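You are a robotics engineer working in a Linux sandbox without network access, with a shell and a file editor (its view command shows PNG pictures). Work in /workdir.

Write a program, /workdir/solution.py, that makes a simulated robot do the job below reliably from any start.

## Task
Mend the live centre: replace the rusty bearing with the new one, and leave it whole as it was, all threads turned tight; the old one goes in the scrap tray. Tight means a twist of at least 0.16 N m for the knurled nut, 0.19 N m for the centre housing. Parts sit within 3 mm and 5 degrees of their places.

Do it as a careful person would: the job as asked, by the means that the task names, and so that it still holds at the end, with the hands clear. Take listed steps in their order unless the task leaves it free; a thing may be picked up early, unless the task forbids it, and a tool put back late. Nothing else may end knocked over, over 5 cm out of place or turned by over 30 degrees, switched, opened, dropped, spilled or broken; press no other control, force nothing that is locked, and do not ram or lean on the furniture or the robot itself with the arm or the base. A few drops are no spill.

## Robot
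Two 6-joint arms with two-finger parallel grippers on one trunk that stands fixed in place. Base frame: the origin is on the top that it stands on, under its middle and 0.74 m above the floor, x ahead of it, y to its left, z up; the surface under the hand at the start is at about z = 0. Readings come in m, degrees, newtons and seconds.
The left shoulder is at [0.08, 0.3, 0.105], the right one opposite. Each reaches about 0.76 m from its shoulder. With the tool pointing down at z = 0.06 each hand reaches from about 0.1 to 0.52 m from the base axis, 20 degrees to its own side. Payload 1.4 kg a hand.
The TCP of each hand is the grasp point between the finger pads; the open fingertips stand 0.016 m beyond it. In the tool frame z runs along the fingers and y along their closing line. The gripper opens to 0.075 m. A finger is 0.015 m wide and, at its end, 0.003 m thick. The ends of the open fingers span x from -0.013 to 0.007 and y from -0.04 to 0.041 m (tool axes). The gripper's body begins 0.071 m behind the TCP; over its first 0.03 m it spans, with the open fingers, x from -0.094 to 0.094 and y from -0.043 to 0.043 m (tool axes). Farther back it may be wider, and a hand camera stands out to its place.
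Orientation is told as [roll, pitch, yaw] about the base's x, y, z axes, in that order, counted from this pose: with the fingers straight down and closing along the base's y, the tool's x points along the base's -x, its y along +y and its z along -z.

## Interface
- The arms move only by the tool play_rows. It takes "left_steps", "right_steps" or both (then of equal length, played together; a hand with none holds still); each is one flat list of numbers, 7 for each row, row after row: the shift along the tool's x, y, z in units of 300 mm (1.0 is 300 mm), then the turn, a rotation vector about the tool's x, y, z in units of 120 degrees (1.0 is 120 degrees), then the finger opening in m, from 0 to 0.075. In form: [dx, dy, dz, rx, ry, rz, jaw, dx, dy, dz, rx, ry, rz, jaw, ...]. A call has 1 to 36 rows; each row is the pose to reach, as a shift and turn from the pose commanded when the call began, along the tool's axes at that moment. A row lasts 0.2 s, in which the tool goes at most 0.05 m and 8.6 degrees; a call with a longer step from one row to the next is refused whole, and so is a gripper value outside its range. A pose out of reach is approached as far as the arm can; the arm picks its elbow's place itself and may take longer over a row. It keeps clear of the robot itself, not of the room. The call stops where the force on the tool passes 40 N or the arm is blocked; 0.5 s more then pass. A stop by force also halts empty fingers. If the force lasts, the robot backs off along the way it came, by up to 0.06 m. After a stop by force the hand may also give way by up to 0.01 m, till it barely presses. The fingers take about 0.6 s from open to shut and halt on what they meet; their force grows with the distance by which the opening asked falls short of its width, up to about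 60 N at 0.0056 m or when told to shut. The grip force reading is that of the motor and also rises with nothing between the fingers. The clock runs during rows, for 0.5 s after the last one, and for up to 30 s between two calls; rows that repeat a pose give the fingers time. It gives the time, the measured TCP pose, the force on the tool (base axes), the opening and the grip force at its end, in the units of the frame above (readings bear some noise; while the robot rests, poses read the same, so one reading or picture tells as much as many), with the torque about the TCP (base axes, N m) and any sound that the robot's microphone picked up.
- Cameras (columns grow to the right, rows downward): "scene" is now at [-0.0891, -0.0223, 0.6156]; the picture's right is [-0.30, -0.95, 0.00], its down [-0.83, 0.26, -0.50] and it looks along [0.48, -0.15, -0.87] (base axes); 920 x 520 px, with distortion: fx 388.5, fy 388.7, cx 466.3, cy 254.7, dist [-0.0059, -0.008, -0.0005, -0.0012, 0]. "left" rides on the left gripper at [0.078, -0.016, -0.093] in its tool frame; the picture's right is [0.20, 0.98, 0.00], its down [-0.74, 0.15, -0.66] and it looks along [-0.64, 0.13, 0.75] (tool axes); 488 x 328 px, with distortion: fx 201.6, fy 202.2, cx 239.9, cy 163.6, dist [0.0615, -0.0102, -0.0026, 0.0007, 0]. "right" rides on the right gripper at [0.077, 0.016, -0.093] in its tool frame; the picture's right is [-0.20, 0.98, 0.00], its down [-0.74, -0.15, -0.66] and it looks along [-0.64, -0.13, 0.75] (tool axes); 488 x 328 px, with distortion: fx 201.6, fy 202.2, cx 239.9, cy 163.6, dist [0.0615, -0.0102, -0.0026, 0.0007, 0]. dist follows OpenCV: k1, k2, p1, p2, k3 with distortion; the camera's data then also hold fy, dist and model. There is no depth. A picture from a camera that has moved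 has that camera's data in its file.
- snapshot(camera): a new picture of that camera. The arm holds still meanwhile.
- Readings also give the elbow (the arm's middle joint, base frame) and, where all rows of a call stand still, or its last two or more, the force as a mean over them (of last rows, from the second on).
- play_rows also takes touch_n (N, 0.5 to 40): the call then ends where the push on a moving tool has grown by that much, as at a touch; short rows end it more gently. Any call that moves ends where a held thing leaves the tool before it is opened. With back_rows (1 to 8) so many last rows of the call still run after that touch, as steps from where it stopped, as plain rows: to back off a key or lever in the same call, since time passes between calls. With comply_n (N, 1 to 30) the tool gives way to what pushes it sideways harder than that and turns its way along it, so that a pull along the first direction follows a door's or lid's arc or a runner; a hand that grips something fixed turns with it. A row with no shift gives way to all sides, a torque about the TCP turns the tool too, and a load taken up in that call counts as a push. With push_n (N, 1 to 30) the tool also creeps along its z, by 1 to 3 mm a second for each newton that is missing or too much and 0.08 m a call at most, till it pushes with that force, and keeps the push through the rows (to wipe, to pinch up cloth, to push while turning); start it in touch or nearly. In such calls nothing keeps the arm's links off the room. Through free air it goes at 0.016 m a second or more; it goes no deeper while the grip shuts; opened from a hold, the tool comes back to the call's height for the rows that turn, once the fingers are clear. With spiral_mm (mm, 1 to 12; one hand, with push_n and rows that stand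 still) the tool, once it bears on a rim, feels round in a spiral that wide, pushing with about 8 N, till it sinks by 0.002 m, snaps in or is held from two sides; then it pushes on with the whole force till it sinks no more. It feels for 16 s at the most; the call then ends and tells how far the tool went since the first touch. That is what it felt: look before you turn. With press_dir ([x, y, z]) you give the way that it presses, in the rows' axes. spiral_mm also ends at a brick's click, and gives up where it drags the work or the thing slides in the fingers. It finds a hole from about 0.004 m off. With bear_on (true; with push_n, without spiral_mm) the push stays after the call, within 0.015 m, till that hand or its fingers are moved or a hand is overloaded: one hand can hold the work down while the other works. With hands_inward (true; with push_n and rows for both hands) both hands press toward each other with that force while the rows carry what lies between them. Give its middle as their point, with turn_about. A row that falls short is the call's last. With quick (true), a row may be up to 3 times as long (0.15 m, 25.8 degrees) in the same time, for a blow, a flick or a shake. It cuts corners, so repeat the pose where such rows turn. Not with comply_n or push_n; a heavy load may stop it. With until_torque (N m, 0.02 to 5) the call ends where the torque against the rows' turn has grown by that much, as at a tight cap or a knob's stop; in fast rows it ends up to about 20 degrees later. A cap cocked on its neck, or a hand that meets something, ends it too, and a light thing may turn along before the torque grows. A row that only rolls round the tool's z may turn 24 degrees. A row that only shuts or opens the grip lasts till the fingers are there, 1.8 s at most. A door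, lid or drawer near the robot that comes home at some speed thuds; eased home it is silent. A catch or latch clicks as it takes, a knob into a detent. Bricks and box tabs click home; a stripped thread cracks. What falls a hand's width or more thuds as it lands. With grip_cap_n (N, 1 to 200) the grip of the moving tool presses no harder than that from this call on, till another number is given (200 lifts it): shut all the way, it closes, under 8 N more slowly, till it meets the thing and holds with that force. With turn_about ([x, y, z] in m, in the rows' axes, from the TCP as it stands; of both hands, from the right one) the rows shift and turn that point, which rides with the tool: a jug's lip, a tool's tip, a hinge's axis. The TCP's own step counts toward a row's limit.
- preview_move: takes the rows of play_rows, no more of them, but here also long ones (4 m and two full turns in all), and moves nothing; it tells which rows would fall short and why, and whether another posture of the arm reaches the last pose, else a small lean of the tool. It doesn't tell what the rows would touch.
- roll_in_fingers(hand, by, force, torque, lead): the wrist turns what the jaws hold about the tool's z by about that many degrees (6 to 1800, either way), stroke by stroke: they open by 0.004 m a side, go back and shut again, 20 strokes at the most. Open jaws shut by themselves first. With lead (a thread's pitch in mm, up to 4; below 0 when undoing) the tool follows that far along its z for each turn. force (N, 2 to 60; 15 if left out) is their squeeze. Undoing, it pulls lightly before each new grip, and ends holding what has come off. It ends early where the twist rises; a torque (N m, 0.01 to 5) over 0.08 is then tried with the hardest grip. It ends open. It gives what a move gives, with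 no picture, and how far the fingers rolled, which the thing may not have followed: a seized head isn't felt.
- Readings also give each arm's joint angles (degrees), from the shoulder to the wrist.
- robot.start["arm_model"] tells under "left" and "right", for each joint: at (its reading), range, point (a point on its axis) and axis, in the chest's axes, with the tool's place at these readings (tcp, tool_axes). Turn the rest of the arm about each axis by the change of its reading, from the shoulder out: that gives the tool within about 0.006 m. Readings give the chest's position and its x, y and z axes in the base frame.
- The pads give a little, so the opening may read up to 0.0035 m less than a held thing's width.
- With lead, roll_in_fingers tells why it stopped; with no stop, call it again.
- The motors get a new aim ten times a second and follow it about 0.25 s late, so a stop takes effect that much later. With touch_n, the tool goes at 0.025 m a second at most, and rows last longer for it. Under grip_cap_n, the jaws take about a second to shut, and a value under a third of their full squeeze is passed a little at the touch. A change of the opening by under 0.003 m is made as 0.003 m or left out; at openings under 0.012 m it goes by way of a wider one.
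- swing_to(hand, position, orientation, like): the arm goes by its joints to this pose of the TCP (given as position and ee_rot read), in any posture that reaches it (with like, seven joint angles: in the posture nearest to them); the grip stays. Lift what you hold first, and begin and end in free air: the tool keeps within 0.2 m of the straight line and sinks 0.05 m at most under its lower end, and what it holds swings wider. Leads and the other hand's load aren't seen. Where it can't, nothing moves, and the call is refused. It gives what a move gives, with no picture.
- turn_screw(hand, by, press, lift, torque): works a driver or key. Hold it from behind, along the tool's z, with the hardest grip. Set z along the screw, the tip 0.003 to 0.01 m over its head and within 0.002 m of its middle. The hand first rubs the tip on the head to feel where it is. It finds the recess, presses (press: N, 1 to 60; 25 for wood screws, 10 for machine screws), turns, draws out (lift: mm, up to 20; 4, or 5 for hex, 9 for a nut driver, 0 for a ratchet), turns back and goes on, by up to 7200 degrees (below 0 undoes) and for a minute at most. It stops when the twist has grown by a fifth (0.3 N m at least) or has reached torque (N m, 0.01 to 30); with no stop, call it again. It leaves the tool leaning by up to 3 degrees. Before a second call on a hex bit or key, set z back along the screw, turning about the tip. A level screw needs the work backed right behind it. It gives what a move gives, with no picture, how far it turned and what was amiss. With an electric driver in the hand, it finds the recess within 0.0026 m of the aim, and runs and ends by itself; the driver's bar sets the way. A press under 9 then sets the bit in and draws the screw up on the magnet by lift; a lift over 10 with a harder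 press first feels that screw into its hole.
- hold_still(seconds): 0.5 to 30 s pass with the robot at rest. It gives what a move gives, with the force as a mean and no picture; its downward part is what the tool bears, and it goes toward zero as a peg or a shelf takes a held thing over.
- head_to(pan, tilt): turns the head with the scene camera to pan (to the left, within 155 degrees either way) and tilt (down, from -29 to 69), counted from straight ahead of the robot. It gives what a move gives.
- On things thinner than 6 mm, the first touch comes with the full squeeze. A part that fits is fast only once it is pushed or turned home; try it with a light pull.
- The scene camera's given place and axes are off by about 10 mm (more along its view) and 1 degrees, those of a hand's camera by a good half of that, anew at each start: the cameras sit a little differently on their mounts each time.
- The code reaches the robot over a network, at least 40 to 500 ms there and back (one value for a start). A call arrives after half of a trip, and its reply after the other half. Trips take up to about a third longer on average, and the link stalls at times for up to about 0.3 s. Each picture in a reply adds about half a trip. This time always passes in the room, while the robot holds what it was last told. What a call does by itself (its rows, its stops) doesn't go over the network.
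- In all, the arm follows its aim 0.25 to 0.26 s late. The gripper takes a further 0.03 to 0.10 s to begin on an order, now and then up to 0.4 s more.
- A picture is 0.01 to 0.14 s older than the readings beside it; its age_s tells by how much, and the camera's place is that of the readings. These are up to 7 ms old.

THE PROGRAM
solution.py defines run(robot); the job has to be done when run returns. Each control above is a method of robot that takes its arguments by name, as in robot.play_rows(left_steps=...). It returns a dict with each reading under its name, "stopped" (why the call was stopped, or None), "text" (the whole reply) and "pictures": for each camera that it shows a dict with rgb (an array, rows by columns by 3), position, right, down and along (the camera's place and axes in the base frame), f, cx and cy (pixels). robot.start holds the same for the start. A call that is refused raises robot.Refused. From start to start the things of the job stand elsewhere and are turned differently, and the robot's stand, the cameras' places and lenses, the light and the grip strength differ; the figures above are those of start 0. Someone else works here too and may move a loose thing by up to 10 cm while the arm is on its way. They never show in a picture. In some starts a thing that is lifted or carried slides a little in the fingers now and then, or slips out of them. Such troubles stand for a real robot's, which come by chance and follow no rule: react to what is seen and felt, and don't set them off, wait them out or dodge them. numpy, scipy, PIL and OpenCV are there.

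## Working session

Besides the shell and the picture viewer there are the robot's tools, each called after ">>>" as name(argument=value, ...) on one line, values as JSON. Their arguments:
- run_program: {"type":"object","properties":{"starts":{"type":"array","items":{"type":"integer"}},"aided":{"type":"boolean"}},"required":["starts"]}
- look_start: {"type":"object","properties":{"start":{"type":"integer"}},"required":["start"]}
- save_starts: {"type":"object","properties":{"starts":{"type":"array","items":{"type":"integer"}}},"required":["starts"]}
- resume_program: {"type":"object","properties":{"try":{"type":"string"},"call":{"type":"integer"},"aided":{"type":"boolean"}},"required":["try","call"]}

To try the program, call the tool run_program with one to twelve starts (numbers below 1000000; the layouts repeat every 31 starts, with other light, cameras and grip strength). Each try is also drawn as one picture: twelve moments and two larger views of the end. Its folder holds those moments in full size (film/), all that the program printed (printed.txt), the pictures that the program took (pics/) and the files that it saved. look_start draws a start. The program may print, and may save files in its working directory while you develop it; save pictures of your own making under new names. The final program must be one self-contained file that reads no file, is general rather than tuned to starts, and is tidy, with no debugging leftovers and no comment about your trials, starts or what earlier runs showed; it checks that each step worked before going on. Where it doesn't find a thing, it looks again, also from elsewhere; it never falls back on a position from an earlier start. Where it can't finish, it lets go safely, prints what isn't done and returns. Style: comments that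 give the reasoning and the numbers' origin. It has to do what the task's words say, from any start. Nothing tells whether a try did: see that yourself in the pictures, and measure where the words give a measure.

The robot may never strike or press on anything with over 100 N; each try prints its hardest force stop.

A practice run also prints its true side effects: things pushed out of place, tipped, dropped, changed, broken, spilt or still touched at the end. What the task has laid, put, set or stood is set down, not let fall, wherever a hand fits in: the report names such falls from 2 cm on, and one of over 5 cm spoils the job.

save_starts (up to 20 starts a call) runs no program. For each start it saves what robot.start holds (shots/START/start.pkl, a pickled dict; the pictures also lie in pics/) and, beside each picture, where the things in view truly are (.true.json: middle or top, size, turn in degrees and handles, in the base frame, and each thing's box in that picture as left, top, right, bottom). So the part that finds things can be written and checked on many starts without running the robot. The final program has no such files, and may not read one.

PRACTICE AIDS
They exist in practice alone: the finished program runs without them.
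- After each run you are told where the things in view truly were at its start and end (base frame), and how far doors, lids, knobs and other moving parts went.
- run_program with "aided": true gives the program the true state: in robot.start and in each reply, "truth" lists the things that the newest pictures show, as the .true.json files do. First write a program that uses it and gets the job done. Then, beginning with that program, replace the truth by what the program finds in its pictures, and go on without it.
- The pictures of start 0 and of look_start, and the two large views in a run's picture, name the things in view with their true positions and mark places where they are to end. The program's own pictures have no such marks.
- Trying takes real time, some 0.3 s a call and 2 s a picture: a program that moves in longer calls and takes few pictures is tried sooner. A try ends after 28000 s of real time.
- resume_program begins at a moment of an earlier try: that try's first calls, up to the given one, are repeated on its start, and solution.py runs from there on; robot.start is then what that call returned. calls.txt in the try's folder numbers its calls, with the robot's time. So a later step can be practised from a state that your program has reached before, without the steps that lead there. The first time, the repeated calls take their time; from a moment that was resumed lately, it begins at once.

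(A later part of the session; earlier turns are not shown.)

```bash
cd /workdir/runs; ls | tail -30; for s in 72 37 35 50 61 55 75 69 59 46 40 42; do echo "=== $s"; grep -E "^PRINT|REFUSED|END" 031_start$s/out.txt | uniq -c | cut -c1-220 | head -24; done
```

```text
029_start12
029_start14
029_start22
029_start25
029_start5
029_start9
030_start62
030_start63
030_start64
030_start65
030_start67
030_start68
030_start69
030_start70
030_start72
030_start73
030_start75
030_start77
031_start35
031_start37
031_start40
031_start42
031_start46
031_start50
031_start55
031_start59
031_start61
031_start69
031_start72
031_start75
=== 72
      1 PRINT New bearing: the new bearing slipped out; trying again.
      1 PRINT Looking for the new bearing.
      1 PRINT Not done: the new bearing would not go where it belongs.
      1 END sim 524.5 calls 351 real 487 cpu 19
=== 37
      1 PRINT Looking for the new bearing.
     16 PRINT New bearing: the hand has no room there; trying again.
      1 PRINT Not done: the new bearing would not go where it belongs.
      1 END sim 367.6 calls 243 real 367 cpu 17
=== 35
      1 PRINT New bearing: the arm was stopped on its way; trying again.
      4 PRINT New bearing: the hand has no room there; trying again.
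      1 PRINT Looking for the brass spacer.
      1 PRINT The knurled nut is tight.
      1 PRINT The centre housing is tight.
      1 PRINT The live centre is mended.
      1 END sim 755.6 calls 462 real 739 cpu 23
=== 50
     31 PRINT The knurled nut did not go on; trying again.
      1    REFUSED play_rows row 8 steps farther than a row can; nothing moved
      1 PRINT Knurled nut: row 8 steps farther than a row can; nothing moved; trying again.
      1    REFUSED play_rows row 8 steps farther than a row can; nothing moved
      1 PRINT Knurled nut: row 8 steps farther than a row can; nothing moved; trying again.
      1    REFUSED play_rows row 8 steps farther than a row can; nothing moved
      1 PRINT Knurled nut: row 8 steps farther than a row can; nothing moved; trying again.
      1    REFUSED play_rows row 8 steps farther than a row can; nothing moved
      1 PRINT Knurled nut: row 8 steps farther than a row can; nothing moved; trying again.
      1    REFUSED play_rows row 8 steps farther than a row can; nothing moved
      1 PRINT Knurled nut: row 8 steps farther than a row can; nothing moved; trying again.
      1    REFUSED play_rows row 8 steps farther than a row can; nothing moved
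      1 PRINT Knurled nut: row 8 steps farther than a row can; nothing moved; trying again.
      8 PRINT The knurled nut did not go on; trying again.
      1 PRINT The knurled nut is tight.
      1 PRINT Looking for the centre housing.
      1 PRINT Centre housing: it is not between the fingers; trying again.
      1 PRINT Looking for the centre housing.
      1 PRINT Centre housing: it is not between the fingers; trying again.
      1 PRINT Looking for the centre housing.
      1 PRINT Centre housing: it is not between the fingers; trying again.
      1 PRINT The centre housing is tight.
      1 PRINT The live centre is mended.
      1 END sim 1582.4 calls 901 real 1519 cpu 37
=== 61
      1 PRINT New bearing: a finger came down on something; trying again.
      1 PRINT The new bearing did not go on; trying again.
      1 PRINT The knurled nut is tight.
      1    REFUSED swing_to it found no way there; nothing moved
      1 PRINT Centre housing: it found no way there; nothing moved; trying again.
      1    REFUSED swing_to it found no way there; nothing moved
      1 PRINT Centre housing: it found no way there; nothing moved; trying again.
      1 PRINT The centre housing is tight.
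      1 PRINT The live centre is mended.
      1 END sim 790.9 calls 480 real 742 cpu 27
=== 55
      1 PRINT Looking for the new bearing.
      1 PRINT New bearing: a finger came down on something; trying again.
      1 PRINT The knurled nut is tight.
      1 PRINT The centre housing is tight.
      1 PRINT The live centre is mended.
      1 END sim 885.6 calls 463 real 776 cpu 24
=== 75
      1 PRINT The brass spacer did not go on; trying again.
      6 PRINT The knurled nut did not go on; trying again.
      1 PRINT Knurled nut: the fingers lost it in turning; trying again.
      1 PRINT The knurled nut is tight.
      1 PRINT The centre housing is tight.
      1 PRINT The live centre is mended.
      1 END sim 917.4 calls 517 real 876 cpu 23
=== 69
      2 PRINT The distance ring did not go on; trying again.
     80 PRINT The knurled nut did not go on; trying again.
      1 PRINT Not done: the knurled nut would not go where it belongs.
      1 END sim 1745.4 calls 1209 real 1851 cpu 37
=== 59
      1 PRINT The thrust race did not go on; trying again.
      1 PRINT The knurled nut did not go on; trying again.
      1 PRINT The knurled nut is tight.
      1 PRINT The centre housing is tight.
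      1 PRINT The live centre is mended.
      1 END sim 830.8 calls 507 real 778 cpu 23
=== 46
      1 PRINT The knurled nut is tight.
      1 PRINT The centre housing is tight.
      1 PRINT The live centre is mended.
      1 END sim 926.0 calls 453 real 816 cpu 23
=== 40
      1 PRINT The knurled nut is tight.
      1 PRINT The centre housing is tight.
      1 PRINT The live centre is mended.
      1 END sim 739.1 calls 416 real 666 cpu 21
=== 42
      1 PRINT The knurled nut is tight.
      1 PRINT The centre housing is tight.
      1 PRINT The live centre is mended.
      1 END sim 830.4 calls 465 real 753 cpu 22
```

```bash
cd /workdir/runs; grep -n "=== new" 031_start72/out.txt | head -20; awk '/=== new/{f=1} f' 031_start72/out.txt | cut -c1-230 | head -120
```

```text
525:=== new bearing: mount
537:=== new bearing: mount
554:=== new bearing: mount
568:=== new bearing: mount
585:=== new bearing: mount
596:=== new bearing: mount
613:=== new bearing: mount
624:=== new bearing: mount
641:=== new bearing: mount
653:=== new bearing: mount
671:=== new bearing: mount
684:=== new bearing: mount
701:=== new bearing: mount
713:=== new bearing: mount
719:=== new bearing: mount
744:=== new bearing: mount
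=== new bearing: mount
  stance yaw_rel 10 tilt 0 room 16
    #247 t=396.1 play_ r n=15 p=[130.2, -98.8, 46.9] e=[-1.1, 6.3, 84.4] F=[-0.5, -0.4, 1.3] Tz=-0.04 o=0.0529 g=0.1 
    #248 snapshot right
  loose new bearing [0.89: o1.00 c1.00 t0.44] [0.1101, -0.0737, 0.0018, -0.0] off [-2.53  1.47  1.83] tint [-0.41 -1.22 -0.09]
    #249 t=397.8 play_ r n=5 p=[125.6, -94.9, 29.3] e=[-0.1, 6.0, 84.3] F=[2.0, -0.5, 1.0] Tz=0.05 o=0.0529 g=0.1 
    #250 t=399.2 play_ r n=4 p=[127.4, -96.1, 20.3] e=[-0.4, 6.2, 83.7] F=[-2.4, 1.0, 11.6] Tz=0.24 o=0.0529 g=0.1 
  touch: over 0.8 depth 5 side [-1.79 -0.56]
    #251 t=401.1 play_ r n=3 p=[125.9, -96.5, 20.8] e=[-0.5, 6.1, 84.1] F=[0.8, -0.4, 4.7] Tz=-0.01 o=0.0334 g=33.1 
        T new bearing [0.11, -0.075, 0.006] tilt 0 z [0.0, 0.011]
    #252 t=402.3 play_ r n=3 p=[127.1, -95.9, 51.0] e=[-0.4, 6.1, 84.0] F=[0.0, 0.9, -2.1] Tz=-0.01 o=0.0334 g=32.5 
        T new bearing [0.11, -0.073, 0.035] tilt 0 z [0.03, 0.041]
=== new bearing: mount
  stance yaw_rel 0 tilt 0 room -1000
  stance yaw_rel 0 tilt 0 room 34
    #253 t=406.2 play_ r n=15 p=[370.8, -385.8, 79.8] e=[-3.0, 5.8, -19.1] F=[0.4, 1.0, 1.0] Tz=-0.03 o=0.033 g=30.5 
        T new bearing [0.371, -0.39, 0.061] tilt 3 z [0.054, 0.067]
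    #254 snapshot right
  held new bearing [0.41: o1.00 c1.00 t0.20] [-0.0016, 0.0002, -0.0033, -0.0006, -0.0109, -0.0] tint [-0.77 -1.32 -0.08]
  grasp [-0.78  0.22 21.81] level at -0.6
  held est-true mm [2.55 0.34 3.88] tilt est 0.9 true 3
  bare 146 [0, 0, 0, 0, 0, 0]
    #255 t=407.9 play_ r n=5 p=[372.8, -385.9, 37.5] e=[-2.5, 5.4, -18.6] F=[0.3, -0.2, 1.8] Tz=-0.02 o=0.033 g=30.9 
        T new bearing [0.373, -0.39, 0.019] tilt 3 z [0.012, 0.025]
    #256 t=409.5 play_ r n=5 p=[372.5, -385.9, 24.4] e=[-2.4, 5.6, -19.2] F=[1.1, 0.6, 7.3] Tz=0.07 o=0.033 g=30.6 
        T new bearing [0.372, -0.391, 0.006] tilt 1 z [0.0, 0.012]
  touch: over 3.7 depth 5 side [ 0.52 -0.75]
    #257 t=410.9 play_ r n=3 p=[372.8, -385.7, 24.3] e=[-3.1, 5.5, -19.1] F=[-0.2, -0.9, 0.4] Tz=0.01 o=0.049 g=0.1 
    #258 t=412.0 play_ r n=3 p=[372.0, -388.4, 57.8] e=[-2.8, 5.7, -19.3] F=[-0.8, 0.3, -1.5] Tz=-0.03 o=0.049 g=0.0 
=== new bearing: mount
  stance yaw_rel 0 tilt 0 room 46
    #259 t=413.6 play_ r n=4 p=[374.2, -384.5, 51.8] e=[-2.4, 5.4, -18.4] F=[0.4, -0.3, 1.4] Tz=-0.03 o=0.0529 g=0.1 
    #260 snapshot right
  loose new bearing [0.58: o1.00 c1.00 t0.29] [0.3766, -0.3918, 0.0018, -0.0] off [ 0.87 -1.05 -1.89] tint [-0.45 -1.3  -0.08]
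    #261 t=415.2 play_ r n=5 p=[376.0, -385.8, 27.4] e=[-2.9, 5.3, -18.8] F=[0.3, 0.6, 1.6] Tz=0.0 o=0.0529 g=0.1 
    #262 t=416.4 play_ r n=3 p=[373.9, -384.1, 27.3] e=[-2.6, 5.9, -18.8] F=[-1.0, -0.5, 0.4] Tz=0.06 o=0.0529 g=0.0 
    #263 t=417.6 play_ r n=3 p=[373.3, -384.1, 26.7] e=[-2.6, 6.0, -18.8] F=[0.3, 0.0, 1.3] Tz=0.08 o=0.0529 g=0.0 
    #264 t=418.9 play_ r n=4 p=[371.7, -385.3, 18.7] e=[-2.2, 6.4, -19.3] F=[0.4, -0.5, 6.0] Tz=0.05 o=0.0529 g=0.1 
  touch: over 1.7 depth 5 side [-1.62  1.54]
    #265 t=420.9 play_ r n=3 p=[372.7, -381.2, 18.6] e=[-2.4, 6.4, -19.1] F=[0.9, -0.4, 4.9] Tz=0.0 o=0.0331 g=33.5 
        T new bearing [0.373, -0.387, 0.006] tilt 0 z [0.0, 0.011]
    #266 t=422.1 play_ r n=3 p=[372.8, -381.9, 45.2] e=[-3.2, 6.6, -19.5] F=[-0.3, -0.8, -2.0] Tz=0.07 o=0.0331 g=32.9 
        T new bearing [0.374, -0.388, 0.032] tilt 1 z [0.026, 0.037]
=== new bearing: mount
  stance yaw_rel 0 tilt 0 room -1000
  stance yaw_rel 0 tilt -0 room 34
    #267 t=423.4 play_ r n=3 p=[370.2, -384.5, 74.2] e=[-2.8, 7.0, -18.8] F=[0.1, 1.2, -2.4] Tz=-0.01 o=0.0331 g=33.3 
        T new bearing [0.372, -0.39, 0.06] tilt 1 z [0.055, 0.066]
    #268 snapshot right
  held new bearing [0.40: o1.00 c1.00 t0.20] [-0.0005, -0.0, 0.0009, 0.0005, -0.0042, 0.0] tint [-0.89 -1.34 -0.07]
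  grasp [-2.71  0.   17.01] level at -0.5
  held est-true mm [2.43 0.   1.21] tilt est 0.8 true 1
  bare 147 [0, 0, 0, 0, 0, 0]
    #269 t=425.1 play_ r n=5 p=[370.4, -384.2, 30.5] e=[-2.6, 6.3, -19.4] F=[0.0, 1.2, 0.8] Tz=0.06 o=0.0331 g=32.6 
        T new bearing [0.371, -0.389, 0.017] tilt 1 z [0.011, 0.023]
    #270 t=426.6 play_ r n=5 p=[368.5, -383.9, 18.8] e=[-2.4, 6.8, -18.9] F=[0.9, -0.2, 7.6] Tz=-0.09 o=0.0331 g=33.5 
        T new bearing [0.369, -0.389, 0.006] tilt 1 z [0.0, 0.011]
  touch: over 2.6 depth 5 side [-1.71  0.86]
    #271 t=428.0 play_ r n=3 p=[367.1, -388.8, 19.6] e=[-4.1, 6.6, -18.8] F=[0.6, -2.2, 7.7] Tz=0.03 o=0.049 g=0.0 
    #272 t=429.1 play_ r n=3 p=[365.6, -390.8, 53.1] e=[-2.7, 6.8, -18.9] F=[0.4, 0.6, -2.2] Tz=-0.02 o=0.0492 g=0.1 
=== new bearing: mount
  stance yaw_rel 0 tilt 0 room 49
    #273 t=430.7 play_ r n=4 p=[369.9, -382.5, 47.7] e=[-2.4, 6.2, -18.8] F=[-0.5, -0.1, 0.9] Tz=-0.01 o=0.0532 g=0.0 
    #274 snapshot right
  loose new bearing [0.63: o1.00 c1.00 t0.31] [0.3734, -0.3903, 0.0019, 0.0] off [ 0.22 -1.26 -0.72] tint [-0.48 -1.27 -0.09]
    #275 t=432.4 play_ r n=5 p=[372.0, -384.4, 25.7] e=[-2.8, 5.9, -18.8] F=[0.8, 0.3, 1.6] Tz=0.01 o=0.0532 g=0.0 
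    #276 t=433.8 play_ r n=4 p=[370.0, -384.3, 18.6] e=[-2.9, 6.2, -18.6] F=[1.2, -1.3, 9.4] Tz=-0.1 o=0.0532 g=0.1 
  touch: over 1.9 depth 5 side [-0.74 -0.47]
    #277 t=435.7 play_ r n=3 p=[370.5, -383.3, 18.7] e=[-2.7, 6.2, -18.4] F=[0.1, 0.6, 3.8] Tz=-0.02 o=0.0331 g=32.4 
    #278 t=436.9 play_ r n=3 p=[370.4, -383.1, 46.4] e=[-3.2, 6.7, -18.8] F=[-0.6, -0.2, -2.4] Tz=0.07 o=0.0331 g=33.0 
        T new bearing [0.37, -0.389, 0.033] tilt 0 z [0.027, 0.038]
=== new bearing: mount
  stance yaw_rel 0 tilt 0 room -1000
  stance yaw_rel 0 tilt -0 room 34
    #279 t=438.1 play_ r n=3 p=[372.5, -382.5, 74.6] e=[-2.7, 6.9, -18.3] F=[-0.6, 0.2, -1.8] Tz=-0.04 o=0.0331 g=32.8 
        T new bearing [0.372, -0.389, 0.06] tilt 1 z [0.055, 0.066]
    #280 snapshot right
  held new bearing [0.41: o1.00 c1.00 t0.21] [-0.0004, 0.0, 0.0007, 0.001, -0.0072, 0.0] tint [-0.86 -1.34 -0.08]
  grasp [-1.19  0.03 17.34] level at -0.5
  held est-true mm [ 2.59 -0.84  1.83] tilt est 0.3 true 1
  bare 144 [0, 0, 0, 0, 0, 0]
    #281 t=439.9 play_ r n=5 p=[372.0, -385.1, 29.6] e=[-2.5, 6.2, -19.2] F=[0.7, -0.1, -0.1] Tz=0.06 o=0.0331 g=33.0 
        T new bearing [0.371, -0.39, 0.016] tilt 0 z [0.011, 0.022]
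    #282 t=441.4 play_ r n=5 p=[370.1, -385.6, 18.8] e=[-2.9, 6.5, -19.2] F=[2.6, 0.8, 10.0] Tz=0.06 o=0.0331 g=32.8 
        T new bearing [0.369, -0.389, 0.006] tilt 0 z [0.0, 0.011]
  touch: over 2.2 depth 5 side [-1.46  0.17]
    #283 t=442.8 play_ r n=3 p=[368.4, -390.8, 19.7] e=[-4.2, 6.4, -19.5] F=[0.7, -0.8, 5.3] Tz=0.05 o=0.0492 g=0.0 
    #284 t=444.0 play_ r n=3 p=[368.3, -393.1, 53.6] e=[-2.7, 6.5, -19.3] F=[-1.3, 0.2, -1.4] Tz=-0.03 o=0.0492 g=0.0 
=== new bearing: mount
  stance yaw_rel 0 tilt 0 room 48
    #285 t=445.5 play_ r n=4 p=[369.9, -381.7, 45.1] e=[-2.5, 6.5, -18.7] F=[0.8, -0.8, 1.9] Tz=0.04 o=0.0532 g=0.1 
    #286 snapshot right
  loose new bearing [0.62: o1.00 c1.00 t0.31] [0.3733, -0.392, 0.002, 0.0] off [-0.14 -2.18 -0.22] tint [-0.49 -1.29 -0.09]
    #287 t=447.2 play_ r n=5 p=[370.3, -388.5, 25.6] e=[-2.9, 6.3, -18.6] F=[0.6, 0.5, 2.2] Tz=-0.03 o=0.0532 g=0.1 
    #288 t=448.6 play_ r n=4 p=[369.1, -387.4, 18.5] e=[-2.4, 6.1, -19.1] F=[1.7, -1.0, 8.3] Tz=0.03 o=0.0531 g=0.1 
  touch: over 1.8 depth 5 side [-0.98 -0.93]
    #289 t=450.5 play_ r n=3 p=[369.8, -384.4, 18.4] e=[-2.3, 6.2, -18.8] F=[0.3, -0.7, 3.6] Tz=0.03 o=0.0331 g=32.6 
    #290 t=451.7 play_ r n=3 p=[369.3, -384.8, 45.5] e=[-2.9, 6.5, -19.1] F=[-0.3, 0.4, -2.2] Tz=0.05 o=0.0331 g=32.6 
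        T new bearing [0.369, -0.391, 0.032] tilt 1 z [0.026, 0.038]
=== new bearing: mount
  stance yaw_rel 0 tilt 0 room -1000
  stance yaw_rel 0 tilt -0 room 34
    #291 t=453.1 play_ r n=3 p=[370.8, -383.3, 74.0] e=[-3.0, 6.6, -18.9] F=[-1.1, -1.1, -2.8] Tz=0.02 o=0.0331 g=32.4 
        T new bearing [0.371, -0.389, 0.061] tilt 1 z [0.055, 0.066]
    #292 snapshot right
  held new bearing [0.43: o1.00 c1.00 t0.22] [0.0001, 0.0, 0.0006, 0.0007, -0.0037, 0.0] tint [-0.85 -1.33 -0.08]
  grasp [-2.01  0.01 17.08] level at -0.3
  held est-true mm [ 2.92 -1.48  1.5 ] tilt est 0.6 true 1
  bare 147 [0, 0, 0, 0, 0, 0]
    #293 t=454.8 play_ r n=5 p=[371.0, -383.7, 30.1] e=[-2.9, 6.0, -18.6] F=[0.1, 0.1, 0.5] Tz=-0.02 o=0.0331 g=32.6 
        T new bearing [0.371, -0.389, 0.017] tilt 1 z [0.011, 0.023]
    #294 t=456.4 play_ r n=5 p=[368.9, -383.1, 18.9] e=[-2.9, 6.4, -18.4] F=[1.7, -1.0, 7.9] Tz=-0.05 o=0.0331 g=33.6 
        T new bearing [0.368, -0.388, 0.006] tilt 1 z [0.0, 0.012]
  touch: over 2.4 depth 5 side [-2.44  0.63]
    #295 t=457.7 play_ r n=3 p=[367.7, -388.9, 19.6] e=[-4.5, 6.2, -18.0] F=[-0.3, -1.6, 5.5] Tz=-0.07 o=0.049 g=0.1 
    #296 t=458.9 play_ r n=3 p=[367.4, -390.9, 52.3] e=[-2.7, 6.5, -18.5] F=[0.5, -0.1, -2.9] Tz=-0.06 o=0.0492 g=0.1 
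=== new bearing: mount
  stance yaw_rel 0 tilt 0 room 49
    #297 t=460.4 play_ r n=4 p=[368.5, -380.9, 43.8] e=[-2.5, 6.4, -18.8] F=[0.6, -0.2, 1.0] Tz=0.01 o=0.0532 g=0.0 
    #298 snapshot right
```

```bash
cd /workdir/runs; grep -n -E "stance|swing|^===|fixture \[.*\]$" 031_start72/out.txt | head -60 | cut -c1-200; sed -n 1,30p 031_start72/out.txt | cut -c1-200
```

```text
6:    #1 t=2.2 swing l n=0 p=[399.3, 291.3, 117.5] e=[-1.3, 0.0, 0.4] F=[-0.2, 1.0, 0.8] Tz=-0.02 o=0.075 g=0.0 
12:    #3 t=5.7 swing r n=0 p=[294.1, -373.2, 124.0] e=[1.2, 1.1, -0.7] F=[0.2, -0.4, -0.4] Tz=0.02 o=0.075 g=0.1 
21:  stance yaw_rel -50 tilt 10 room 34
24:  fixture [0.95: o0.95 c0.91 t0.98]  [  0.18  -0.09  -0.08  -5.67  -1.09  -2.83 -21.79  -2.26   2.58  -0.03  -0.71] shift [-24.4   21.02  10.62   3.49   1.73]
25:=== centre housing: park
26:  stance yaw_rel -15 tilt 35 room 34
28:  swing [ 63. -55.  40.  16.]
31:  fixture [1.00: o1.00 c0.95 t0.64]  [  0.01   0.03   0.12  -5.42  -1.64  -2.66 -20.47  -2.04   3.3    0.07  -0.64] shift [-0.39 -0.72 -0.45 -0.21 -0.45]
32:  swing [ 68. -55.  45.  16.]
89:    #45 t=80.0 swing r n=0 p=[153.9, -178.9, 157.0] e=[-5.5, -13.1, 4.0] F=[-1.1, 1.1, 0.1] Tz=0.02 o=0.0241 g=1.0 
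120:=== centre housing: park
122:  stance yaw_rel 0 tilt 34 room 92
153:=== knurled nut: park
154:  stance yaw_rel 0 tilt 0 room 33
156:  swing [ 95. -75.  65.   0.]
159:  fixture [1.00: o1.00 c0.97 t0.83]  [ -0.05  -0.05   0.25  -5.72  -1.71  -2.68 -20.36  -3.19   2.99   0.11  -0.66] shift [ 0.45 -0.65 -0.69 -0.03  0.3 ]
162:  fixture [1.00: o1.00 c0.97 t0.96]  [ -0.02  -0.07   0.24  -5.79  -1.82  -2.87 -20.5   -3.36   2.74   0.13  -0.66] shift [-0.16  0.19 -0.15  0.22  0.13]
167:  swing [ 80. -70.  55.   0.]
267:=== knurled nut: park
268:  stance yaw_rel 0 tilt 2 room 38
287:=== green seal: park
288:  stance yaw_rel 0 tilt 0 room 32
292:  fixture [0.98: o0.98 c0.97 t0.80]  [ -0.03  -0.07   0.22  -5.69  -1.9   -2.78 -20.63  -3.22   2.75   0.14  -0.65] shift [-0.54 -0.03  0.16 -0.09 -0.07]
298:=== green seal: park
299:  stance yaw_rel 0 tilt -0 room 33
318:=== red bearing: park
319:  stance yaw_rel 0 tilt 0 room 30
323:  fixture [0.95: o0.95 c0.97 t0.81]  [ -0.07  -0.04   0.25  -5.71  -1.74  -2.84 -20.53  -3.35   2.76   0.14  -0.65] shift [ 0.63 -0.47 -0.21  0.02 -0.05]
329:        T black distance ring [0.14, -0.16, 0.093] tilt 0 z [0.089, 0.097]
330:  fixture [1.00: o1.00 c0.95 t0.94]  [ -0.04  -0.1    0.17  -5.79  -1.75  -2.77 -20.6   -3.27   2.72   0.14  -0.66] shift [ 0.15  0.72  0.38 -0.04  0.22]
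337:=== red bearing: park
338:  stance yaw_rel 0 tilt -1 room 40
357:=== distance ring: park
358:  stance yaw_rel -5 tilt 0 room 31
362:  fixture [0.97: o0.97 c0.97 t0.89]  [ -0.05  -0.05   0.19  -5.72  -1.84  -2.93 -20.59  -3.22   2.6    0.14  -0.65] shift [-0.3  -0.21 -0.3   0.15 -0.14]
365:        T black distance ring [0.14, -0.16, 0.103] tilt 1 z [0.099, 0.107]
367:        T black distance ring [0.14, -0.16, 0.109] tilt 0 z [0.105, 0.113]
369:  fixture [1.00: o1.00 c0.96 t0.96]  [ -0.05  -0.04   0.14  -5.89  -1.9   -2.78 -20.63  -3.13   2.41   0.15  -0.65] shift [ 0.26  0.98 -0.12 -0.16  0.22]
370:  held distance ring [0.86: o0.86 c0.92 t0.89] [-0.0012, -0.0, 0.0007, -0.0003, 0.0069, 0.0] tint [-1.19 -0.31 -0.07]
373:  gauged distance ring [-0.43 -0.58  0.69]
375:        T black distance ring [0.14, -0.159, 0.145] tilt 6 z [0.139, 0.151]
376:=== distance ring: park
377:  stance yaw_rel 0 tilt 0 room 33
379:        T black distance ring [0.317, -0.372, 0.067] tilt 2 z [0.062, 0.071]
381:  held distance ring [1.00: o1.00 c0.99 t0.57] [-0.0008, 0.0, -0.0001, 0.0002, 0.0092, -0.0] tint [-1.71 -0.17 -0.05]
386:        T black distance ring [0.309, -0.371, 0.019] tilt 1 z [0.015, 0.023]
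388:        T black distance ring [0.308, -0.371, 0.004] tilt 0 z [0.0, 0.008]
396:=== thrust race: park
397:  stance yaw_rel -10 tilt 0 room 32
401:  fixture [1.00: o1.00 c0.96 t0.94]  [ -0.07  -0.09   0.11  -5.61  -1.87  -2.98 -20.6   -3.07   2.46   0.16  -0.65] shift [-0.35 -0.92  0.52  0.18 -0.19]
408:  fixture [1.00: o1.00 c0.97 t0.97]  [ -0.01  -0.05   0.04  -5.68  -1.99  -2.86 -20.64  -2.8    2.46   0.16  -0.65] shift [-0.16  1.11  0.1  -0.06  0.1 ]
415:=== thrust race: park
416:  stance yaw_rel 0 tilt -0 room 42
435:=== brass spacer: park
436:  stance yaw_rel -15 tilt 0 room 29
440:  fixture [1.00: o1.00 c0.95 t0.95]  [ -0.12  -0.08   0.04  -5.47  -1.94  -2.87 -20.47  -2.76   2.39   0.16  -0.65] shift [ 0.01 -0.94  0.19 -0.09 -0.17]
448:  fixture [1.00: o1.00 c0.98 t0.98]  [ -0.05  -0.06   0.    -5.71  -2.    -2.89 -20.47  -2.58   2.37   0.16  -0.66] shift [ 0.41  1.3  -0.11  0.08  0.25]
455:=== brass spacer: park
456:  stance yaw_rel -65 tilt 10 room 25
476:=== rusty bearing: scrap
  fingers left [0.97: o0.97 c0.93 t1.00] [-0.0005, 0.0055, 0.006, 0.0056, -0.0007, 0.0001]
  fingers right [1.00: o1.00 c1.00 t1.00] [-0.0023, 0.0048, 0.0042, -0.0065, -0.0001, -0.0093]
  feet [1.00: o1.00 c0.97 t1.00] [-0.0047, -0.0018, 0.0001, 0.002, -0.0124, -0.0145]
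  fixture [0.96: o0.96 c0.92 t0.98] [0.1403, -0.1598, 0.0002, -0.1763] 
  leaflet [0.73: o0.73 c0.96 t0.85] [0.3363, -0.0709, 0.0033, -87.3767]
    #1 t=2.2 swing l n=0 p=[399.3, 291.3, 117.5] e=[-1.3, 0.0, 0.4] F=[-0.2, 1.0, 0.8] Tz=-0.02 o=0.075 g=0.0 
        T new bearing [0.112, -0.075, 0.006] tilt 0 z [0.0, 0.011]
        T centre housing [0.14, -0.16, 0.124] tilt 0 z [0.046, 0.202]
        T scrap tray [0.15, -0.49, 0.013] tilt 0 z [0.0, 0.025]
        T leaflet [0.355, -0.071, 0.133] tilt 0 z [0.0, 0.265]
    #2 t=4.8 play_ l n=9 p=[271.6, 293.6, 412.6] e=[-0.6, -66.2, -1.9] F=[-0.1, -0.1, -1.6] Tz=0.03 o=0.04 g=0.0 
    #3 t=5.7 swing r n=0 p=[294.1, -373.2, 124.0] e=[1.2, 1.1, -0.7] F=[0.2, -0.4, -0.4] Tz=0.02 o=0.075 g=0.1 
    #4 t=8.2 play_ r n=9 p=[274.2, -301.5, 412.6] e=[0.7, -65.7, -1.4] F=[0.6, -1.7, -0.9] Tz=0.03 o=0.04 g=0.1 
    #5 t=9.6 head_ r n=0 p=[274.2, -301.9, 412.8] e=[0.7, -65.8, -1.6] F=[0.4, -1.9, -1.1] Tz=0.05 o=0.04 g=0.1 
    #6 snapshot scene
  feet [1.00: o1.00 c0.97 t1.00] [-0.0048, -0.0023, 0.0004, 0.0009, -0.0111, -0.0161]
  fixture [0.95: o0.95 c0.92 t0.95] [0.1402, -0.16, 0.0002, -0.1122] 
  leaflet [0.92: o0.92 c0.97 t0.84] [0.3358, -0.0722, 0.0038, -87.4569]
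  tray [0.96: o0.96 c0.90 t0.92] [0.1488, -0.4899, 0.0006, 91.8716]
  spy new bearing [0.84: o0.84 c0.69 t0.79] [0.1126, -0.0752, 0.0002, -0.0] tint [ 0.05 -0.63 -0.12]
  stance yaw_rel -50 tilt 10 room 34
    #7 t=14.3 play_ r n=10 p=[49.4, -188.0, 168.5] e=[11.6, -12.4, 7.7] F=[1.6, -0.7, 1.4] Tz=0.03 o=0.04 g=0.0 
    #8 snapshot right
  fixture [0.95: o0.95 c0.91 t0.98]  [  0.18  -0.09  -0.08  -5.67  -1.09  -2.83 -21.79  -2.26   2.58  -0.03  -0.71] shift [-24.4   21.02  10.62   3.49   1.73]
=== centre housing: park
  stance yaw_rel -15 tilt 35 room 34
    #9 t=17.1 play_ r n=6 p=[153.0, -177.0, 224.5] e=[1.3, -21.4, 40.5] F=[-1.2, 1.5, 2.4] Tz=-0.02 o=0.06 g=0.0 
  swing [ 63. -55.  40.  16.]
    #10 t=19.0 play_ r n=6 p=[147.7, -177.4, 153.3] e=[0.9, -8.9, 58.0] F=[-1.8, 0.5, 1.9] Tz=-0.05 o=0.06 g=0.0 
    #11 snapshot right
```

```bash
cd /workdir/runs; sed -n '700,800p' 031_start72/out.txt | cut -c1-250
```

```text
    #322 t=490.1 play_ r n=3 p=[369.8, -392.9, 52.9] e=[-2.7, 7.0, -19.7] F=[1.4, 0.5, -1.9] Tz=-0.04 o=0.0492 g=0.1 
=== new bearing: mount
  stance yaw_rel 0 tilt 0 room 49
    #323 t=491.6 play_ r n=4 p=[371.0, -384.5, 45.6] e=[-2.8, 6.6, -19.0] F=[0.3, -0.5, 1.7] Tz=0.06 o=0.0532 g=0.0 
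    #324 snapshot right
  loose new bearing [0.54: o1.00 c1.00 t0.27] [0.3733, -0.3909, 0.002, 0.0] off [ 0.11  0.1  -0.53] tint [-0.51 -1.31 -0.09]
    #325 t=493.3 play_ r n=5 p=[370.7, -384.3, 24.9] e=[-2.7, 6.1, -19.0] F=[0.4, -1.0, 1.7] Tz=0.05 o=0.0532 g=0.1 
    #326 t=494.7 play_ r n=4 p=[369.7, -383.8, 18.7] e=[-2.7, 6.3, -19.0] F=[2.1, -2.3, 7.8] Tz=-0.03 o=0.0531 g=0.1 
  touch: over 1.8 depth 5 side [-1.05 -0.46]
    #327 t=496.6 play_ r n=3 p=[370.4, -381.5, 18.6] e=[-1.9, 6.3, -19.2] F=[1.5, -0.6, 4.9] Tz=0.03 o=0.0331 g=32.5 
        T new bearing [0.37, -0.387, 0.006] tilt 0 z [0.0, 0.011]
    #328 t=497.8 play_ r n=3 p=[368.9, -382.9, 47.6] e=[-3.0, 6.5, -19.4] F=[0.3, 0.1, -1.3] Tz=0.04 o=0.0331 g=33.4 
        T new bearing [0.369, -0.389, 0.034] tilt 1 z [0.028, 0.04]
=== new bearing: mount
  stance yaw_rel 0 tilt 0 room -1000
  stance yaw_rel 0 tilt -0 room 34
    #329 t=499.4 play_ r n=3 p=[372.3, -384.2, 76.5] e=[-3.0, 6.4, -18.7] F=[1.7, -1.0, -1.5] Tz=-0.05 o=0.0103 g=0.2 ['stopped in row 3 (right hand): the held thing left the tool; the commanded pose is now the measured one']
        T new bearing [0.371, -0.429, 0.006] tilt 0 z [0.0, 0.011]
PRINT New bearing: the new bearing slipped out; trying again.
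=== new bearing: mount
    #330 t=500.2 swing r n=0 p=[373.2, -384.5, 76.6] e=[-2.9, 6.2, -18.8] F=[1.4, 0.2, 0.1] Tz=0.01 o=0.0 g=25.9 
    #331 t=501.7 play_ r n=3 p=[371.3, -384.8, 76.6] e=[-2.5, 6.6, -19.0] F=[2.4, -0.1, 0.3] Tz=-0.03 o=0.0554 g=0.0 
    #332 t=502.8 head_ r n=0 p=[371.2, -384.8, 76.6] e=[-2.5, 6.6, -19.0] F=[1.5, 0.2, 0.4] Tz=0.02 o=0.0554 g=0.0 
    #333 snapshot scene
  feet [1.00: o1.00 c0.97 t1.00] [-0.0047, -0.0022, 0.0003, 0.0011, -0.0112, -0.0161]
  watch [0.96: o0.96 c0.89 t0.73] [0.0982, -0.666, -0.0008, 0.0]
  stance yaw_rel 15 tilt 0 room 44
    #334 t=504.6 play_ r n=5 p=[372.4, -385.9, 44.8] e=[-1.5, 6.8, -3.8] F=[0.2, -0.9, 1.4] Tz=-0.05 o=0.0524 g=0.1 
    #335 snapshot right
  loose new bearing [0.11: o0.11 c0.09 t0.12] [0.3765, -0.4065, 0.0004, 0.0] off [  0.76 -15.94   0.35] tint [-0.2  -0.   -0.01]
PRINT Looking for the new bearing.
    #336 snapshot right
  spy new bearing [1.00: o1.00 c1.00 t0.55] [0.3752, -0.4311, 0.0008, 0.0] tint [-0.31 -1.16 -0.12]
  stance yaw_rel 15 tilt 0 room 47
    #337 t=506.5 play_ r n=4 p=[371.1, -425.3, 43.5] e=[-0.8, 6.8, -11.2] F=[0.1, -0.3, 0.8] Tz=0.03 o=0.0524 g=0.0 
    #338 snapshot right
  loose new bearing [0.55: o1.00 c1.00 t0.27] [0.3754, -0.4311, 0.0022, 0.0] off [0.28 0.05 2.15] tint [-0.5  -1.29 -0.09]
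    #339 t=507.8 play_ r n=3 p=[373.4, -422.7, 23.6] e=[-1.4, 6.7, -10.0] F=[0.3, -1.0, 0.9] Tz=-0.05 o=0.0524 g=0.1 
    #340 t=509.1 play_ r n=4 p=[372.7, -422.7, 18.8] e=[-1.4, 6.6, -9.9] F=[2.0, -0.9, 8.4] Tz=-0.06 o=0.0524 g=0.0 
  touch: over 1.3 depth 5 side [0.15 0.41]
    #341 t=511.1 play_ r n=3 p=[373.1, -420.1, 19.1] e=[-0.9, 6.7, -9.6] F=[-0.1, 0.1, 5.3] Tz=-0.03 o=0.0338 g=32.6 
        T new bearing [0.371, -0.426, 0.006] tilt 0 z [0.0, 0.011]
    #342 t=512.3 play_ r n=3 p=[373.7, -420.2, 44.6] e=[-1.6, 7.1, -10.0] F=[-0.7, -0.6, -1.7] Tz=0.01 o=0.0338 g=32.5 
        T new bearing [0.372, -0.427, 0.031] tilt 1 z [0.025, 0.036]
=== new bearing: mount
  stance yaw_rel 0 tilt 0 room -1000
  stance yaw_rel 0 tilt -0 room 34
    #343 t=513.5 play_ r n=3 p=[374.2, -382.2, 74.5] e=[-2.4, 6.5, -18.1] F=[-0.4, -0.3, -2.1] Tz=0.04 o=0.0338 g=32.7 
        T new bearing [0.373, -0.388, 0.061] tilt 1 z [0.055, 0.067]
    #344 snapshot right
  held new bearing [0.41: o1.00 c1.00 t0.21] [-0.0003, 0.0, 0.001, 0.0004, -0.0084, 0.0] tint [-0.83 -1.33 -0.08]
  grasp [-0.46  0.02 17.16] level at -0.6
  held est-true mm [ 3.12 -1.04  1.79] tilt est 0.4 true 1
  bare 152 [0, 0, 0, 0, 0, 0]
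    #345 t=515.2 play_ r n=5 p=[372.3, -385.5, 28.5] e=[-2.9, 6.3, -19.2] F=[0.1, -0.7, 1.1] Tz=0.0 o=0.0338 g=32.8 
        T new bearing [0.371, -0.389, 0.015] tilt 1 z [0.01, 0.021]
    #346 t=516.8 play_ r n=5 p=[370.9, -385.6, 18.9] e=[-2.9, 6.7, -19.1] F=[2.6, 0.7, 9.9] Tz=-0.06 o=0.0338 g=32.6 
        T new bearing [0.369, -0.389, 0.006] tilt 1 z [0.0, 0.012]
  touch: over 2.4 depth 5 side [-1.1  0.9]
    #347 t=518.2 play_ r n=3 p=[369.6, -391.0, 19.5] e=[-3.8, 6.6, -19.1] F=[0.0, -0.1, 6.1] Tz=-0.03 o=0.0488 g=0.2 
    #348 t=519.4 play_ r n=3 p=[370.9, -392.9, 51.4] e=[-2.4, 6.9, -19.2] F=[0.3, -0.2, -2.0] Tz=-0.05 o=0.0488 g=0.1 
PRINT Not done: the new bearing would not go where it belongs.
    #349 t=520.5 play_ r n=3 p=[370.5, -393.7, 52.3] e=[-2.8, 7.1, -19.4] F=[-1.5, 0.6, -1.7] Tz=0.06 o=0.0548 g=0.1 
    #350 t=521.5 play_ r n=2 p=[371.8, -394.5, 60.1] e=[-2.8, 7.1, -19.4] F=[-1.4, 1.3, -1.4] Tz=0.03 o=0.0548 g=0.1 
    #351 t=524.5 play_ r n=10 p=[288.6, -301.5, 397.4] e=[3.1, -61.3, -5.8] F=[0.3, -0.7, -2.9] Tz=0.07 o=0.0404 g=0.0 
END sim 524.5 calls 351 real 487 cpu 19
```

```bash
cd /workdir/runs; awk '/=== new/{f=1} f' 031_start37/out.txt | cut -c1-230 | head -30; grep -n "T new bearing" 031_start37/out.txt; grep -n "T new bearing" 031_start35/out.txt | head; awk '/=== new/{f=1} f' 031_start35/out.txt | cut -c1-260 | head -70
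```

```text
=== new bearing: mount
  stance yaw_rel 45 tilt -20 room 22
    #193 t=325.0 play_ r n=21 p=[7.8, -157.6, 47.8] e=[0.9, 17.6, 150.6] F=[0.0, 0.5, 1.3] Tz=-0.02 o=0.0529 g=0.0 
        T new bearing [0.015, -0.221, 0.006] tilt 0 z [0.0, 0.011]
    #194 snapshot right
        T new bearing [0.014, -0.236, 0.006] tilt 1 z [0.0, 0.012]
  loose new bearing [0.00: o0.00 c0.00 t0.02] [0.0192, -0.1597, 0.0, 0.0] off [0. 0. 0.] tint [ 0.08  0.   -0.  ]
PRINT Looking for the new bearing.
    #195 snapshot right
        T new bearing [0.013, -0.254, 0.006] tilt 0 z [0.0, 0.011]
  spy new bearing [1.00: o1.00 c1.00 t0.83] [0.0124, -0.2515, 0.0025, 0.0] tint [ 0.05 -0.98 -0.13]
  stance yaw_rel -15 tilt 0 room -18
PRINT New bearing: the hand has no room there; trying again.
=== new bearing: mount
    #196 t=326.6 play_ r n=3 p=[8.6, -156.4, 48.3] e=[0.4, 17.3, 150.4] F=[0.0, 2.0, -0.4] Tz=-0.01 o=0.056 g=0.1 
    #197 t=327.6 play_ r n=2 p=[7.0, -154.1, 60.4] e=[0.2, 17.0, 150.3] F=[0.7, 0.1, -2.5] Tz=0.02 o=0.056 g=0.1 
    #198 t=328.7 head_ r n=0 p=[7.2, -154.5, 60.7] e=[0.2, 17.1, 150.4] F=[-0.1, 0.9, -2.5] Tz=0.02 o=0.056 g=0.0 
    #199 snapshot scene
  feet [0.96: o0.96 c0.95 t1.00] [0.0017, 0.0053, -0.0037, -0.0129, 0.0024, 0.0039]
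  watch [0.71: o0.71 c0.66 t0.71] [0.0766, 0.1047, -0.0006, -0.0]
  stance yaw_rel -15 tilt 0 room -18
PRINT New bearing: the hand has no room there; trying again.
=== new bearing: mount
    #200 t=330.0 play_ r n=2 p=[8.2, -154.0, 60.7] e=[0.7, 17.0, 150.6] F=[-0.6, -0.3, -0.5] Tz=-0.01 o=0.056 g=0.1 
    #201 t=331.1 head_ r n=0 p=[8.1, -153.9, 60.7] e=[0.7, 17.0, 150.6] F=[-0.8, -0.3, -2.0] Tz=0.01 o=0.056 g=0.1 
    #202 snapshot scene
  feet [1.00: o1.00 c0.94 t1.00] [0.0015, 0.0054, -0.0036, -0.0127, 0.0025, 0.0038]
  watch [0.68: o0.68 c0.66 t0.71] [0.0766, 0.1048, -0.0006, 0.0]
  stance yaw_rel -15 tilt 0 room -18
PRINT New bearing: the hand has no room there; trying again.
7:        T new bearing [0.019, -0.16, 0.006] tilt 0 z [0.0, 0.011]
438:        T new bearing [0.015, -0.221, 0.006] tilt 0 z [0.0, 0.011]
440:        T new bearing [0.014, -0.236, 0.006] tilt 1 z [0.0, 0.012]
444:        T new bearing [0.013, -0.254, 0.006] tilt 0 z [0.0, 0.011]
7:        T new bearing [0.029, -0.181, 0.006] tilt 0 z [0.0, 0.011]
496:        T new bearing [0.029, -0.181, 0.034] tilt 0 z [0.028, 0.04]
500:        T new bearing [0.216, -0.15, 0.142] tilt 8 z [0.134, 0.15]
502:        T new bearing [0.212, -0.153, 0.135] tilt 5 z [0.128, 0.142]
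510:        T new bearing [0.213, -0.154, 0.141] tilt 5 z [0.134, 0.148]
529:        T new bearing [0.213, -0.154, 0.122] tilt 3 z [0.115, 0.129]
532:        T new bearing [0.212, -0.155, 0.102] tilt 1 z [0.096, 0.108]
535:        T new bearing [0.212, -0.155, 0.083] tilt 0 z [0.077, 0.088]
538:        T new bearing [0.212, -0.155, 0.063] tilt 1 z [0.057, 0.069]
541:        T new bearing [0.212, -0.156, 0.058] tilt 1 z [0.052, 0.064]
=== new bearing: mount
  stance yaw_rel -40 tilt -10 room 2
    #205 t=343.7 play_ r n=19 p=[58.0, -168.5, 70.6] e=[-2.2, -0.4, 60.3] F=[0.6, 0.2, 1.8] Tz=-0.03 o=0.0529 g=0.1 ["right hand out of reach, approached as far as the arm can: row 16 (row 16: the arm would meet the robot's body; short by 0.011 m and 4.0 degre
PRINT New bearing: the arm was stopped on its way; trying again.
=== new bearing: mount
    #206 t=344.5 swing r n=0 p=[57.8, -168.5, 70.2] e=[-2.3, -0.2, 60.3] F=[0.1, 0.0, -0.3] Tz=0.03 o=0.0529 g=0.2 
    #207 t=345.7 play_ r n=3 p=[58.4, -168.7, 70.3] e=[-2.2, -0.2, 60.6] F=[1.0, 0.5, -1.2] Tz=0.01 o=0.0559 g=0.1 
    #208 t=346.8 head_ r n=0 p=[58.4, -168.7, 70.4] e=[-2.2, -0.2, 60.6] F=[-0.1, 1.6, -0.7] Tz=-0.03 o=0.0559 g=0.1 
    #209 snapshot scene
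  feet [0.96: o0.96 c0.74 t1.00] [-0.0032, 0.0061, 0.0087, -0.0154, -0.0043, -0.0024]
  stance yaw_rel -40 tilt -10 room -1
PRINT New bearing: the hand has no room there; trying again.
=== new bearing: mount
    #210 t=348.1 play_ r n=2 p=[58.2, -168.5, 70.4] e=[-2.2, -0.2, 60.6] F=[1.2, 1.0, -0.2] Tz=-0.03 o=0.0559 g=0.2 
    #211 t=349.2 head_ r n=0 p=[58.2, -168.5, 70.4] e=[-2.2, -0.2, 60.6] F=[-0.3, 1.3, -0.1] Tz=-0.07 o=0.0559 g=0.1 
    #212 snapshot scene
  feet [0.96: o0.96 c0.76 t1.00] [-0.0038, 0.0063, 0.0085, -0.015, -0.0035, -0.0027]
  stance yaw_rel -40 tilt -10 room -1
PRINT New bearing: the hand has no room there; trying again.
=== new bearing: mount
    #213 t=350.6 play_ r n=2 p=[58.1, -168.5, 70.5] e=[-2.0, -0.1, 60.6] F=[-1.6, 1.5, -0.3] Tz=-0.04 o=0.0559 g=0.1 
    #214 t=351.6 head_ r n=0 p=[58.0, -168.5, 70.5] e=[-2.0, -0.1, 60.6] F=[-0.5, 1.7, 0.0] Tz=-0.01 o=0.0559 g=0.1 
    #215 snapshot scene
  feet [0.94: o0.94 c0.76 t1.00] [-0.0037, 0.0066, 0.0091, -0.0147, -0.0039, -0.0026]
  stance yaw_rel -40 tilt -10 room -1
PRINT New bearing: the hand has no room there; trying again.
=== new bearing: mount
    #216 t=353.0 play_ r n=2 p=[58.0, -168.5, 70.5] e=[-2.0, -0.1, 60.6] F=[0.0, 1.7, -0.1] Tz=-0.02 o=0.0559 g=0.2 
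    #217 t=354.1 head_ r n=0 p=[58.0, -168.5, 70.6] e=[-2.0, -0.1, 60.6] F=[-0.4, 0.5, -0.4] Tz=-0.05 o=0.0559 g=0.1 
    #218 snapshot scene
  feet [0.92: o0.92 c0.76 t1.00] [-0.0037, 0.0065, 0.0091, -0.015, -0.0039, -0.0026]
  stance yaw_rel -40 tilt -10 room -1
PRINT New bearing: the hand has no room there; trying again.
=== new bearing: mount
    #219 t=355.4 play_ r n=2 p=[58.0, -168.5, 70.6] e=[-1.9, -0.1, 60.6] F=[-1.2, 2.3, -0.2] Tz=-0.02 o=0.0559 g=0.0 
    #220 t=356.5 head_ r n=0 p=[58.0, -168.5, 70.6] e=[-1.9, -0.2, 60.6] F=[-0.1, 1.6, 0.1] Tz=-0.03 o=0.0559 g=0.0 
    #221 snapshot scene
  feet [0.96: o0.96 c0.76 t1.00] [-0.0038, 0.0064, 0.009, -0.0151, -0.0036, -0.0026]
  stance yaw_rel 30 tilt -20 room 0
    #222 t=360.9 play_ r n=16 p=[37.0, -171.3, 48.5] e=[-2.4, 21.0, 135.5] F=[-1.5, -0.5, 1.8] Tz=-0.05 o=0.0529 g=0.1 
    #223 snapshot right
  loose new bearing [1.00: o1.00 c1.00 t0.54] [0.0313, -0.1807, 0.0014, -0.0] off [ 2.03 -0.07  1.4 ] tint [-0.24 -1.14 -0.11]
    #224 t=362.6 play_ r n=5 p=[37.0, -172.8, 28.0] e=[-2.1, 20.5, 135.6] F=[-1.2, -0.3, 0.6] Tz=-0.02 o=0.0529 g=0.1 
    #225 t=363.4 play_ r n=4 p=[37.1, -173.0, 26.8] e=[-2.1, 20.6, 135.6] F=[-0.6, 0.2, 1.6] Tz=0.0 o=0.0529 g=0.0 ["right hand out of reach, approached as far as the arm can: row 1 (row 1: the arm would meet the robot's body; short by 0.005 m and 0.0 degrees)
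  touch: over 5.9 depth 5 side [-0.71 -0.51]
    #226 t=364.2 swing r n=0 p=[37.1, -172.6, 26.8] e=[-2.3, 20.5, 135.6] F=[-0.6, -0.4, 1.2] Tz=-0.02 o=0.0529 g=0.0 
    #227 t=366.2 play_ r n=3 p=[37.1, -172.9, 26.6] e=[-1.9, 20.5, 135.2] F=[0.0, -0.8, -0.3] Tz=0.0 o=0.034 g=35.4 
    #228 t=367.4 play_ r n=3 p=[38.4, -172.4, 55.5] e=[-2.3, 20.4, 135.2] F=[-0.6, 0.2, -2.5] Tz=0.0 o=0.034 g=36.3 
        T new bearing [0.029, -0.181, 0.034] tilt 0 z [0.028, 0.04]
=== new bearing: mount
  stance yaw_rel 75 tilt -20 room 16
    #229 t=370.8 play_ r n=12 p=[222.4, -150.0, 161.4] e=[-5.5, 15.8, 117.3] F=[-1.2, -1.5, -1.9] Tz=0.01 o=0.034 g=36.2 
        T new bearing [0.216, -0.15, 0.142] tilt 8 z [0.134, 0.15]
    #230 t=371.9 play_ r n=3 p=[218.1, -152.4, 155.3] e=[-2.8, 17.5, 118.4] F=[0.6, -1.4, 0.7] Tz=0.07 o=0.034 g=35.4 
        T new bearing [0.212, -0.153, 0.135] tilt 5 z [0.128, 0.142]
    #231 snapshot right
  fixture [1.00: o1.00 c1.00 t0.96]  [-0.65  0.61  0.17 -1.42 -3.12 -0.03 -2.9  -3.45  2.04 -0.2  -0.62] shift [-0.25  1.02 -0.8  -0.02  0.29]
  held new bearing [0.98: o1.00 c1.00 t0.49] [-0.0007, -0.0003, -0.0036, 0.0002, 0.0032, -0.0] tint [-0.62 -1.14 -0.11]
  grasp [-1.84 -0.27 21.58] level at -19.6
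  held est-true mm [1.34 0.72 0.21] tilt est 5.1 true 5
  stance yaw_rel 80 tilt -20 room 16
    #232 t=373.4 play_ r n=3 p=[219.7, -153.4, 161.2] e=[-2.9, 18.0, 123.9] F=[0.7, 1.9, 0.8] Tz=-0.03 o=0.034 g=35.5 
        T new bearing [0.213, -0.154, 0.141] tilt 5 z [0.134, 0.148]
    #233 snapshot right
  fixture [1.00: o1.00 c1.00 t0.96]  [-0.7   0.61  0.19 -1.38 -2.98 -0.2  -3.18 -3.31  2.31 -0.21 -0.61] shift [ 0.26 -0.23  0.39  0.14 -0.16]
  held new bearing [1.00: o1.00 c1.00 t0.52] [-0.0007, -0.0003, -0.0036, 0.0003, 0.0032, -0.0] tint [-0.6  -1.13 -0.12]
  grasp [-1.84 -0.28 21.57] level at -19.6
  held est-true mm [ 2.01  0.71 -0.11] tilt est 4.7 true 5
  plumb miss [-2.19 -4.39] over 9.5
    #234 t=375.2 play_ r n=5 p=[218.8, -153.0, 161.0] e=[-2.6, 17.8, 124.2] F=[1.2, 2.0, -0.1] Tz=0.03 o=0.034 g=36.2 
```

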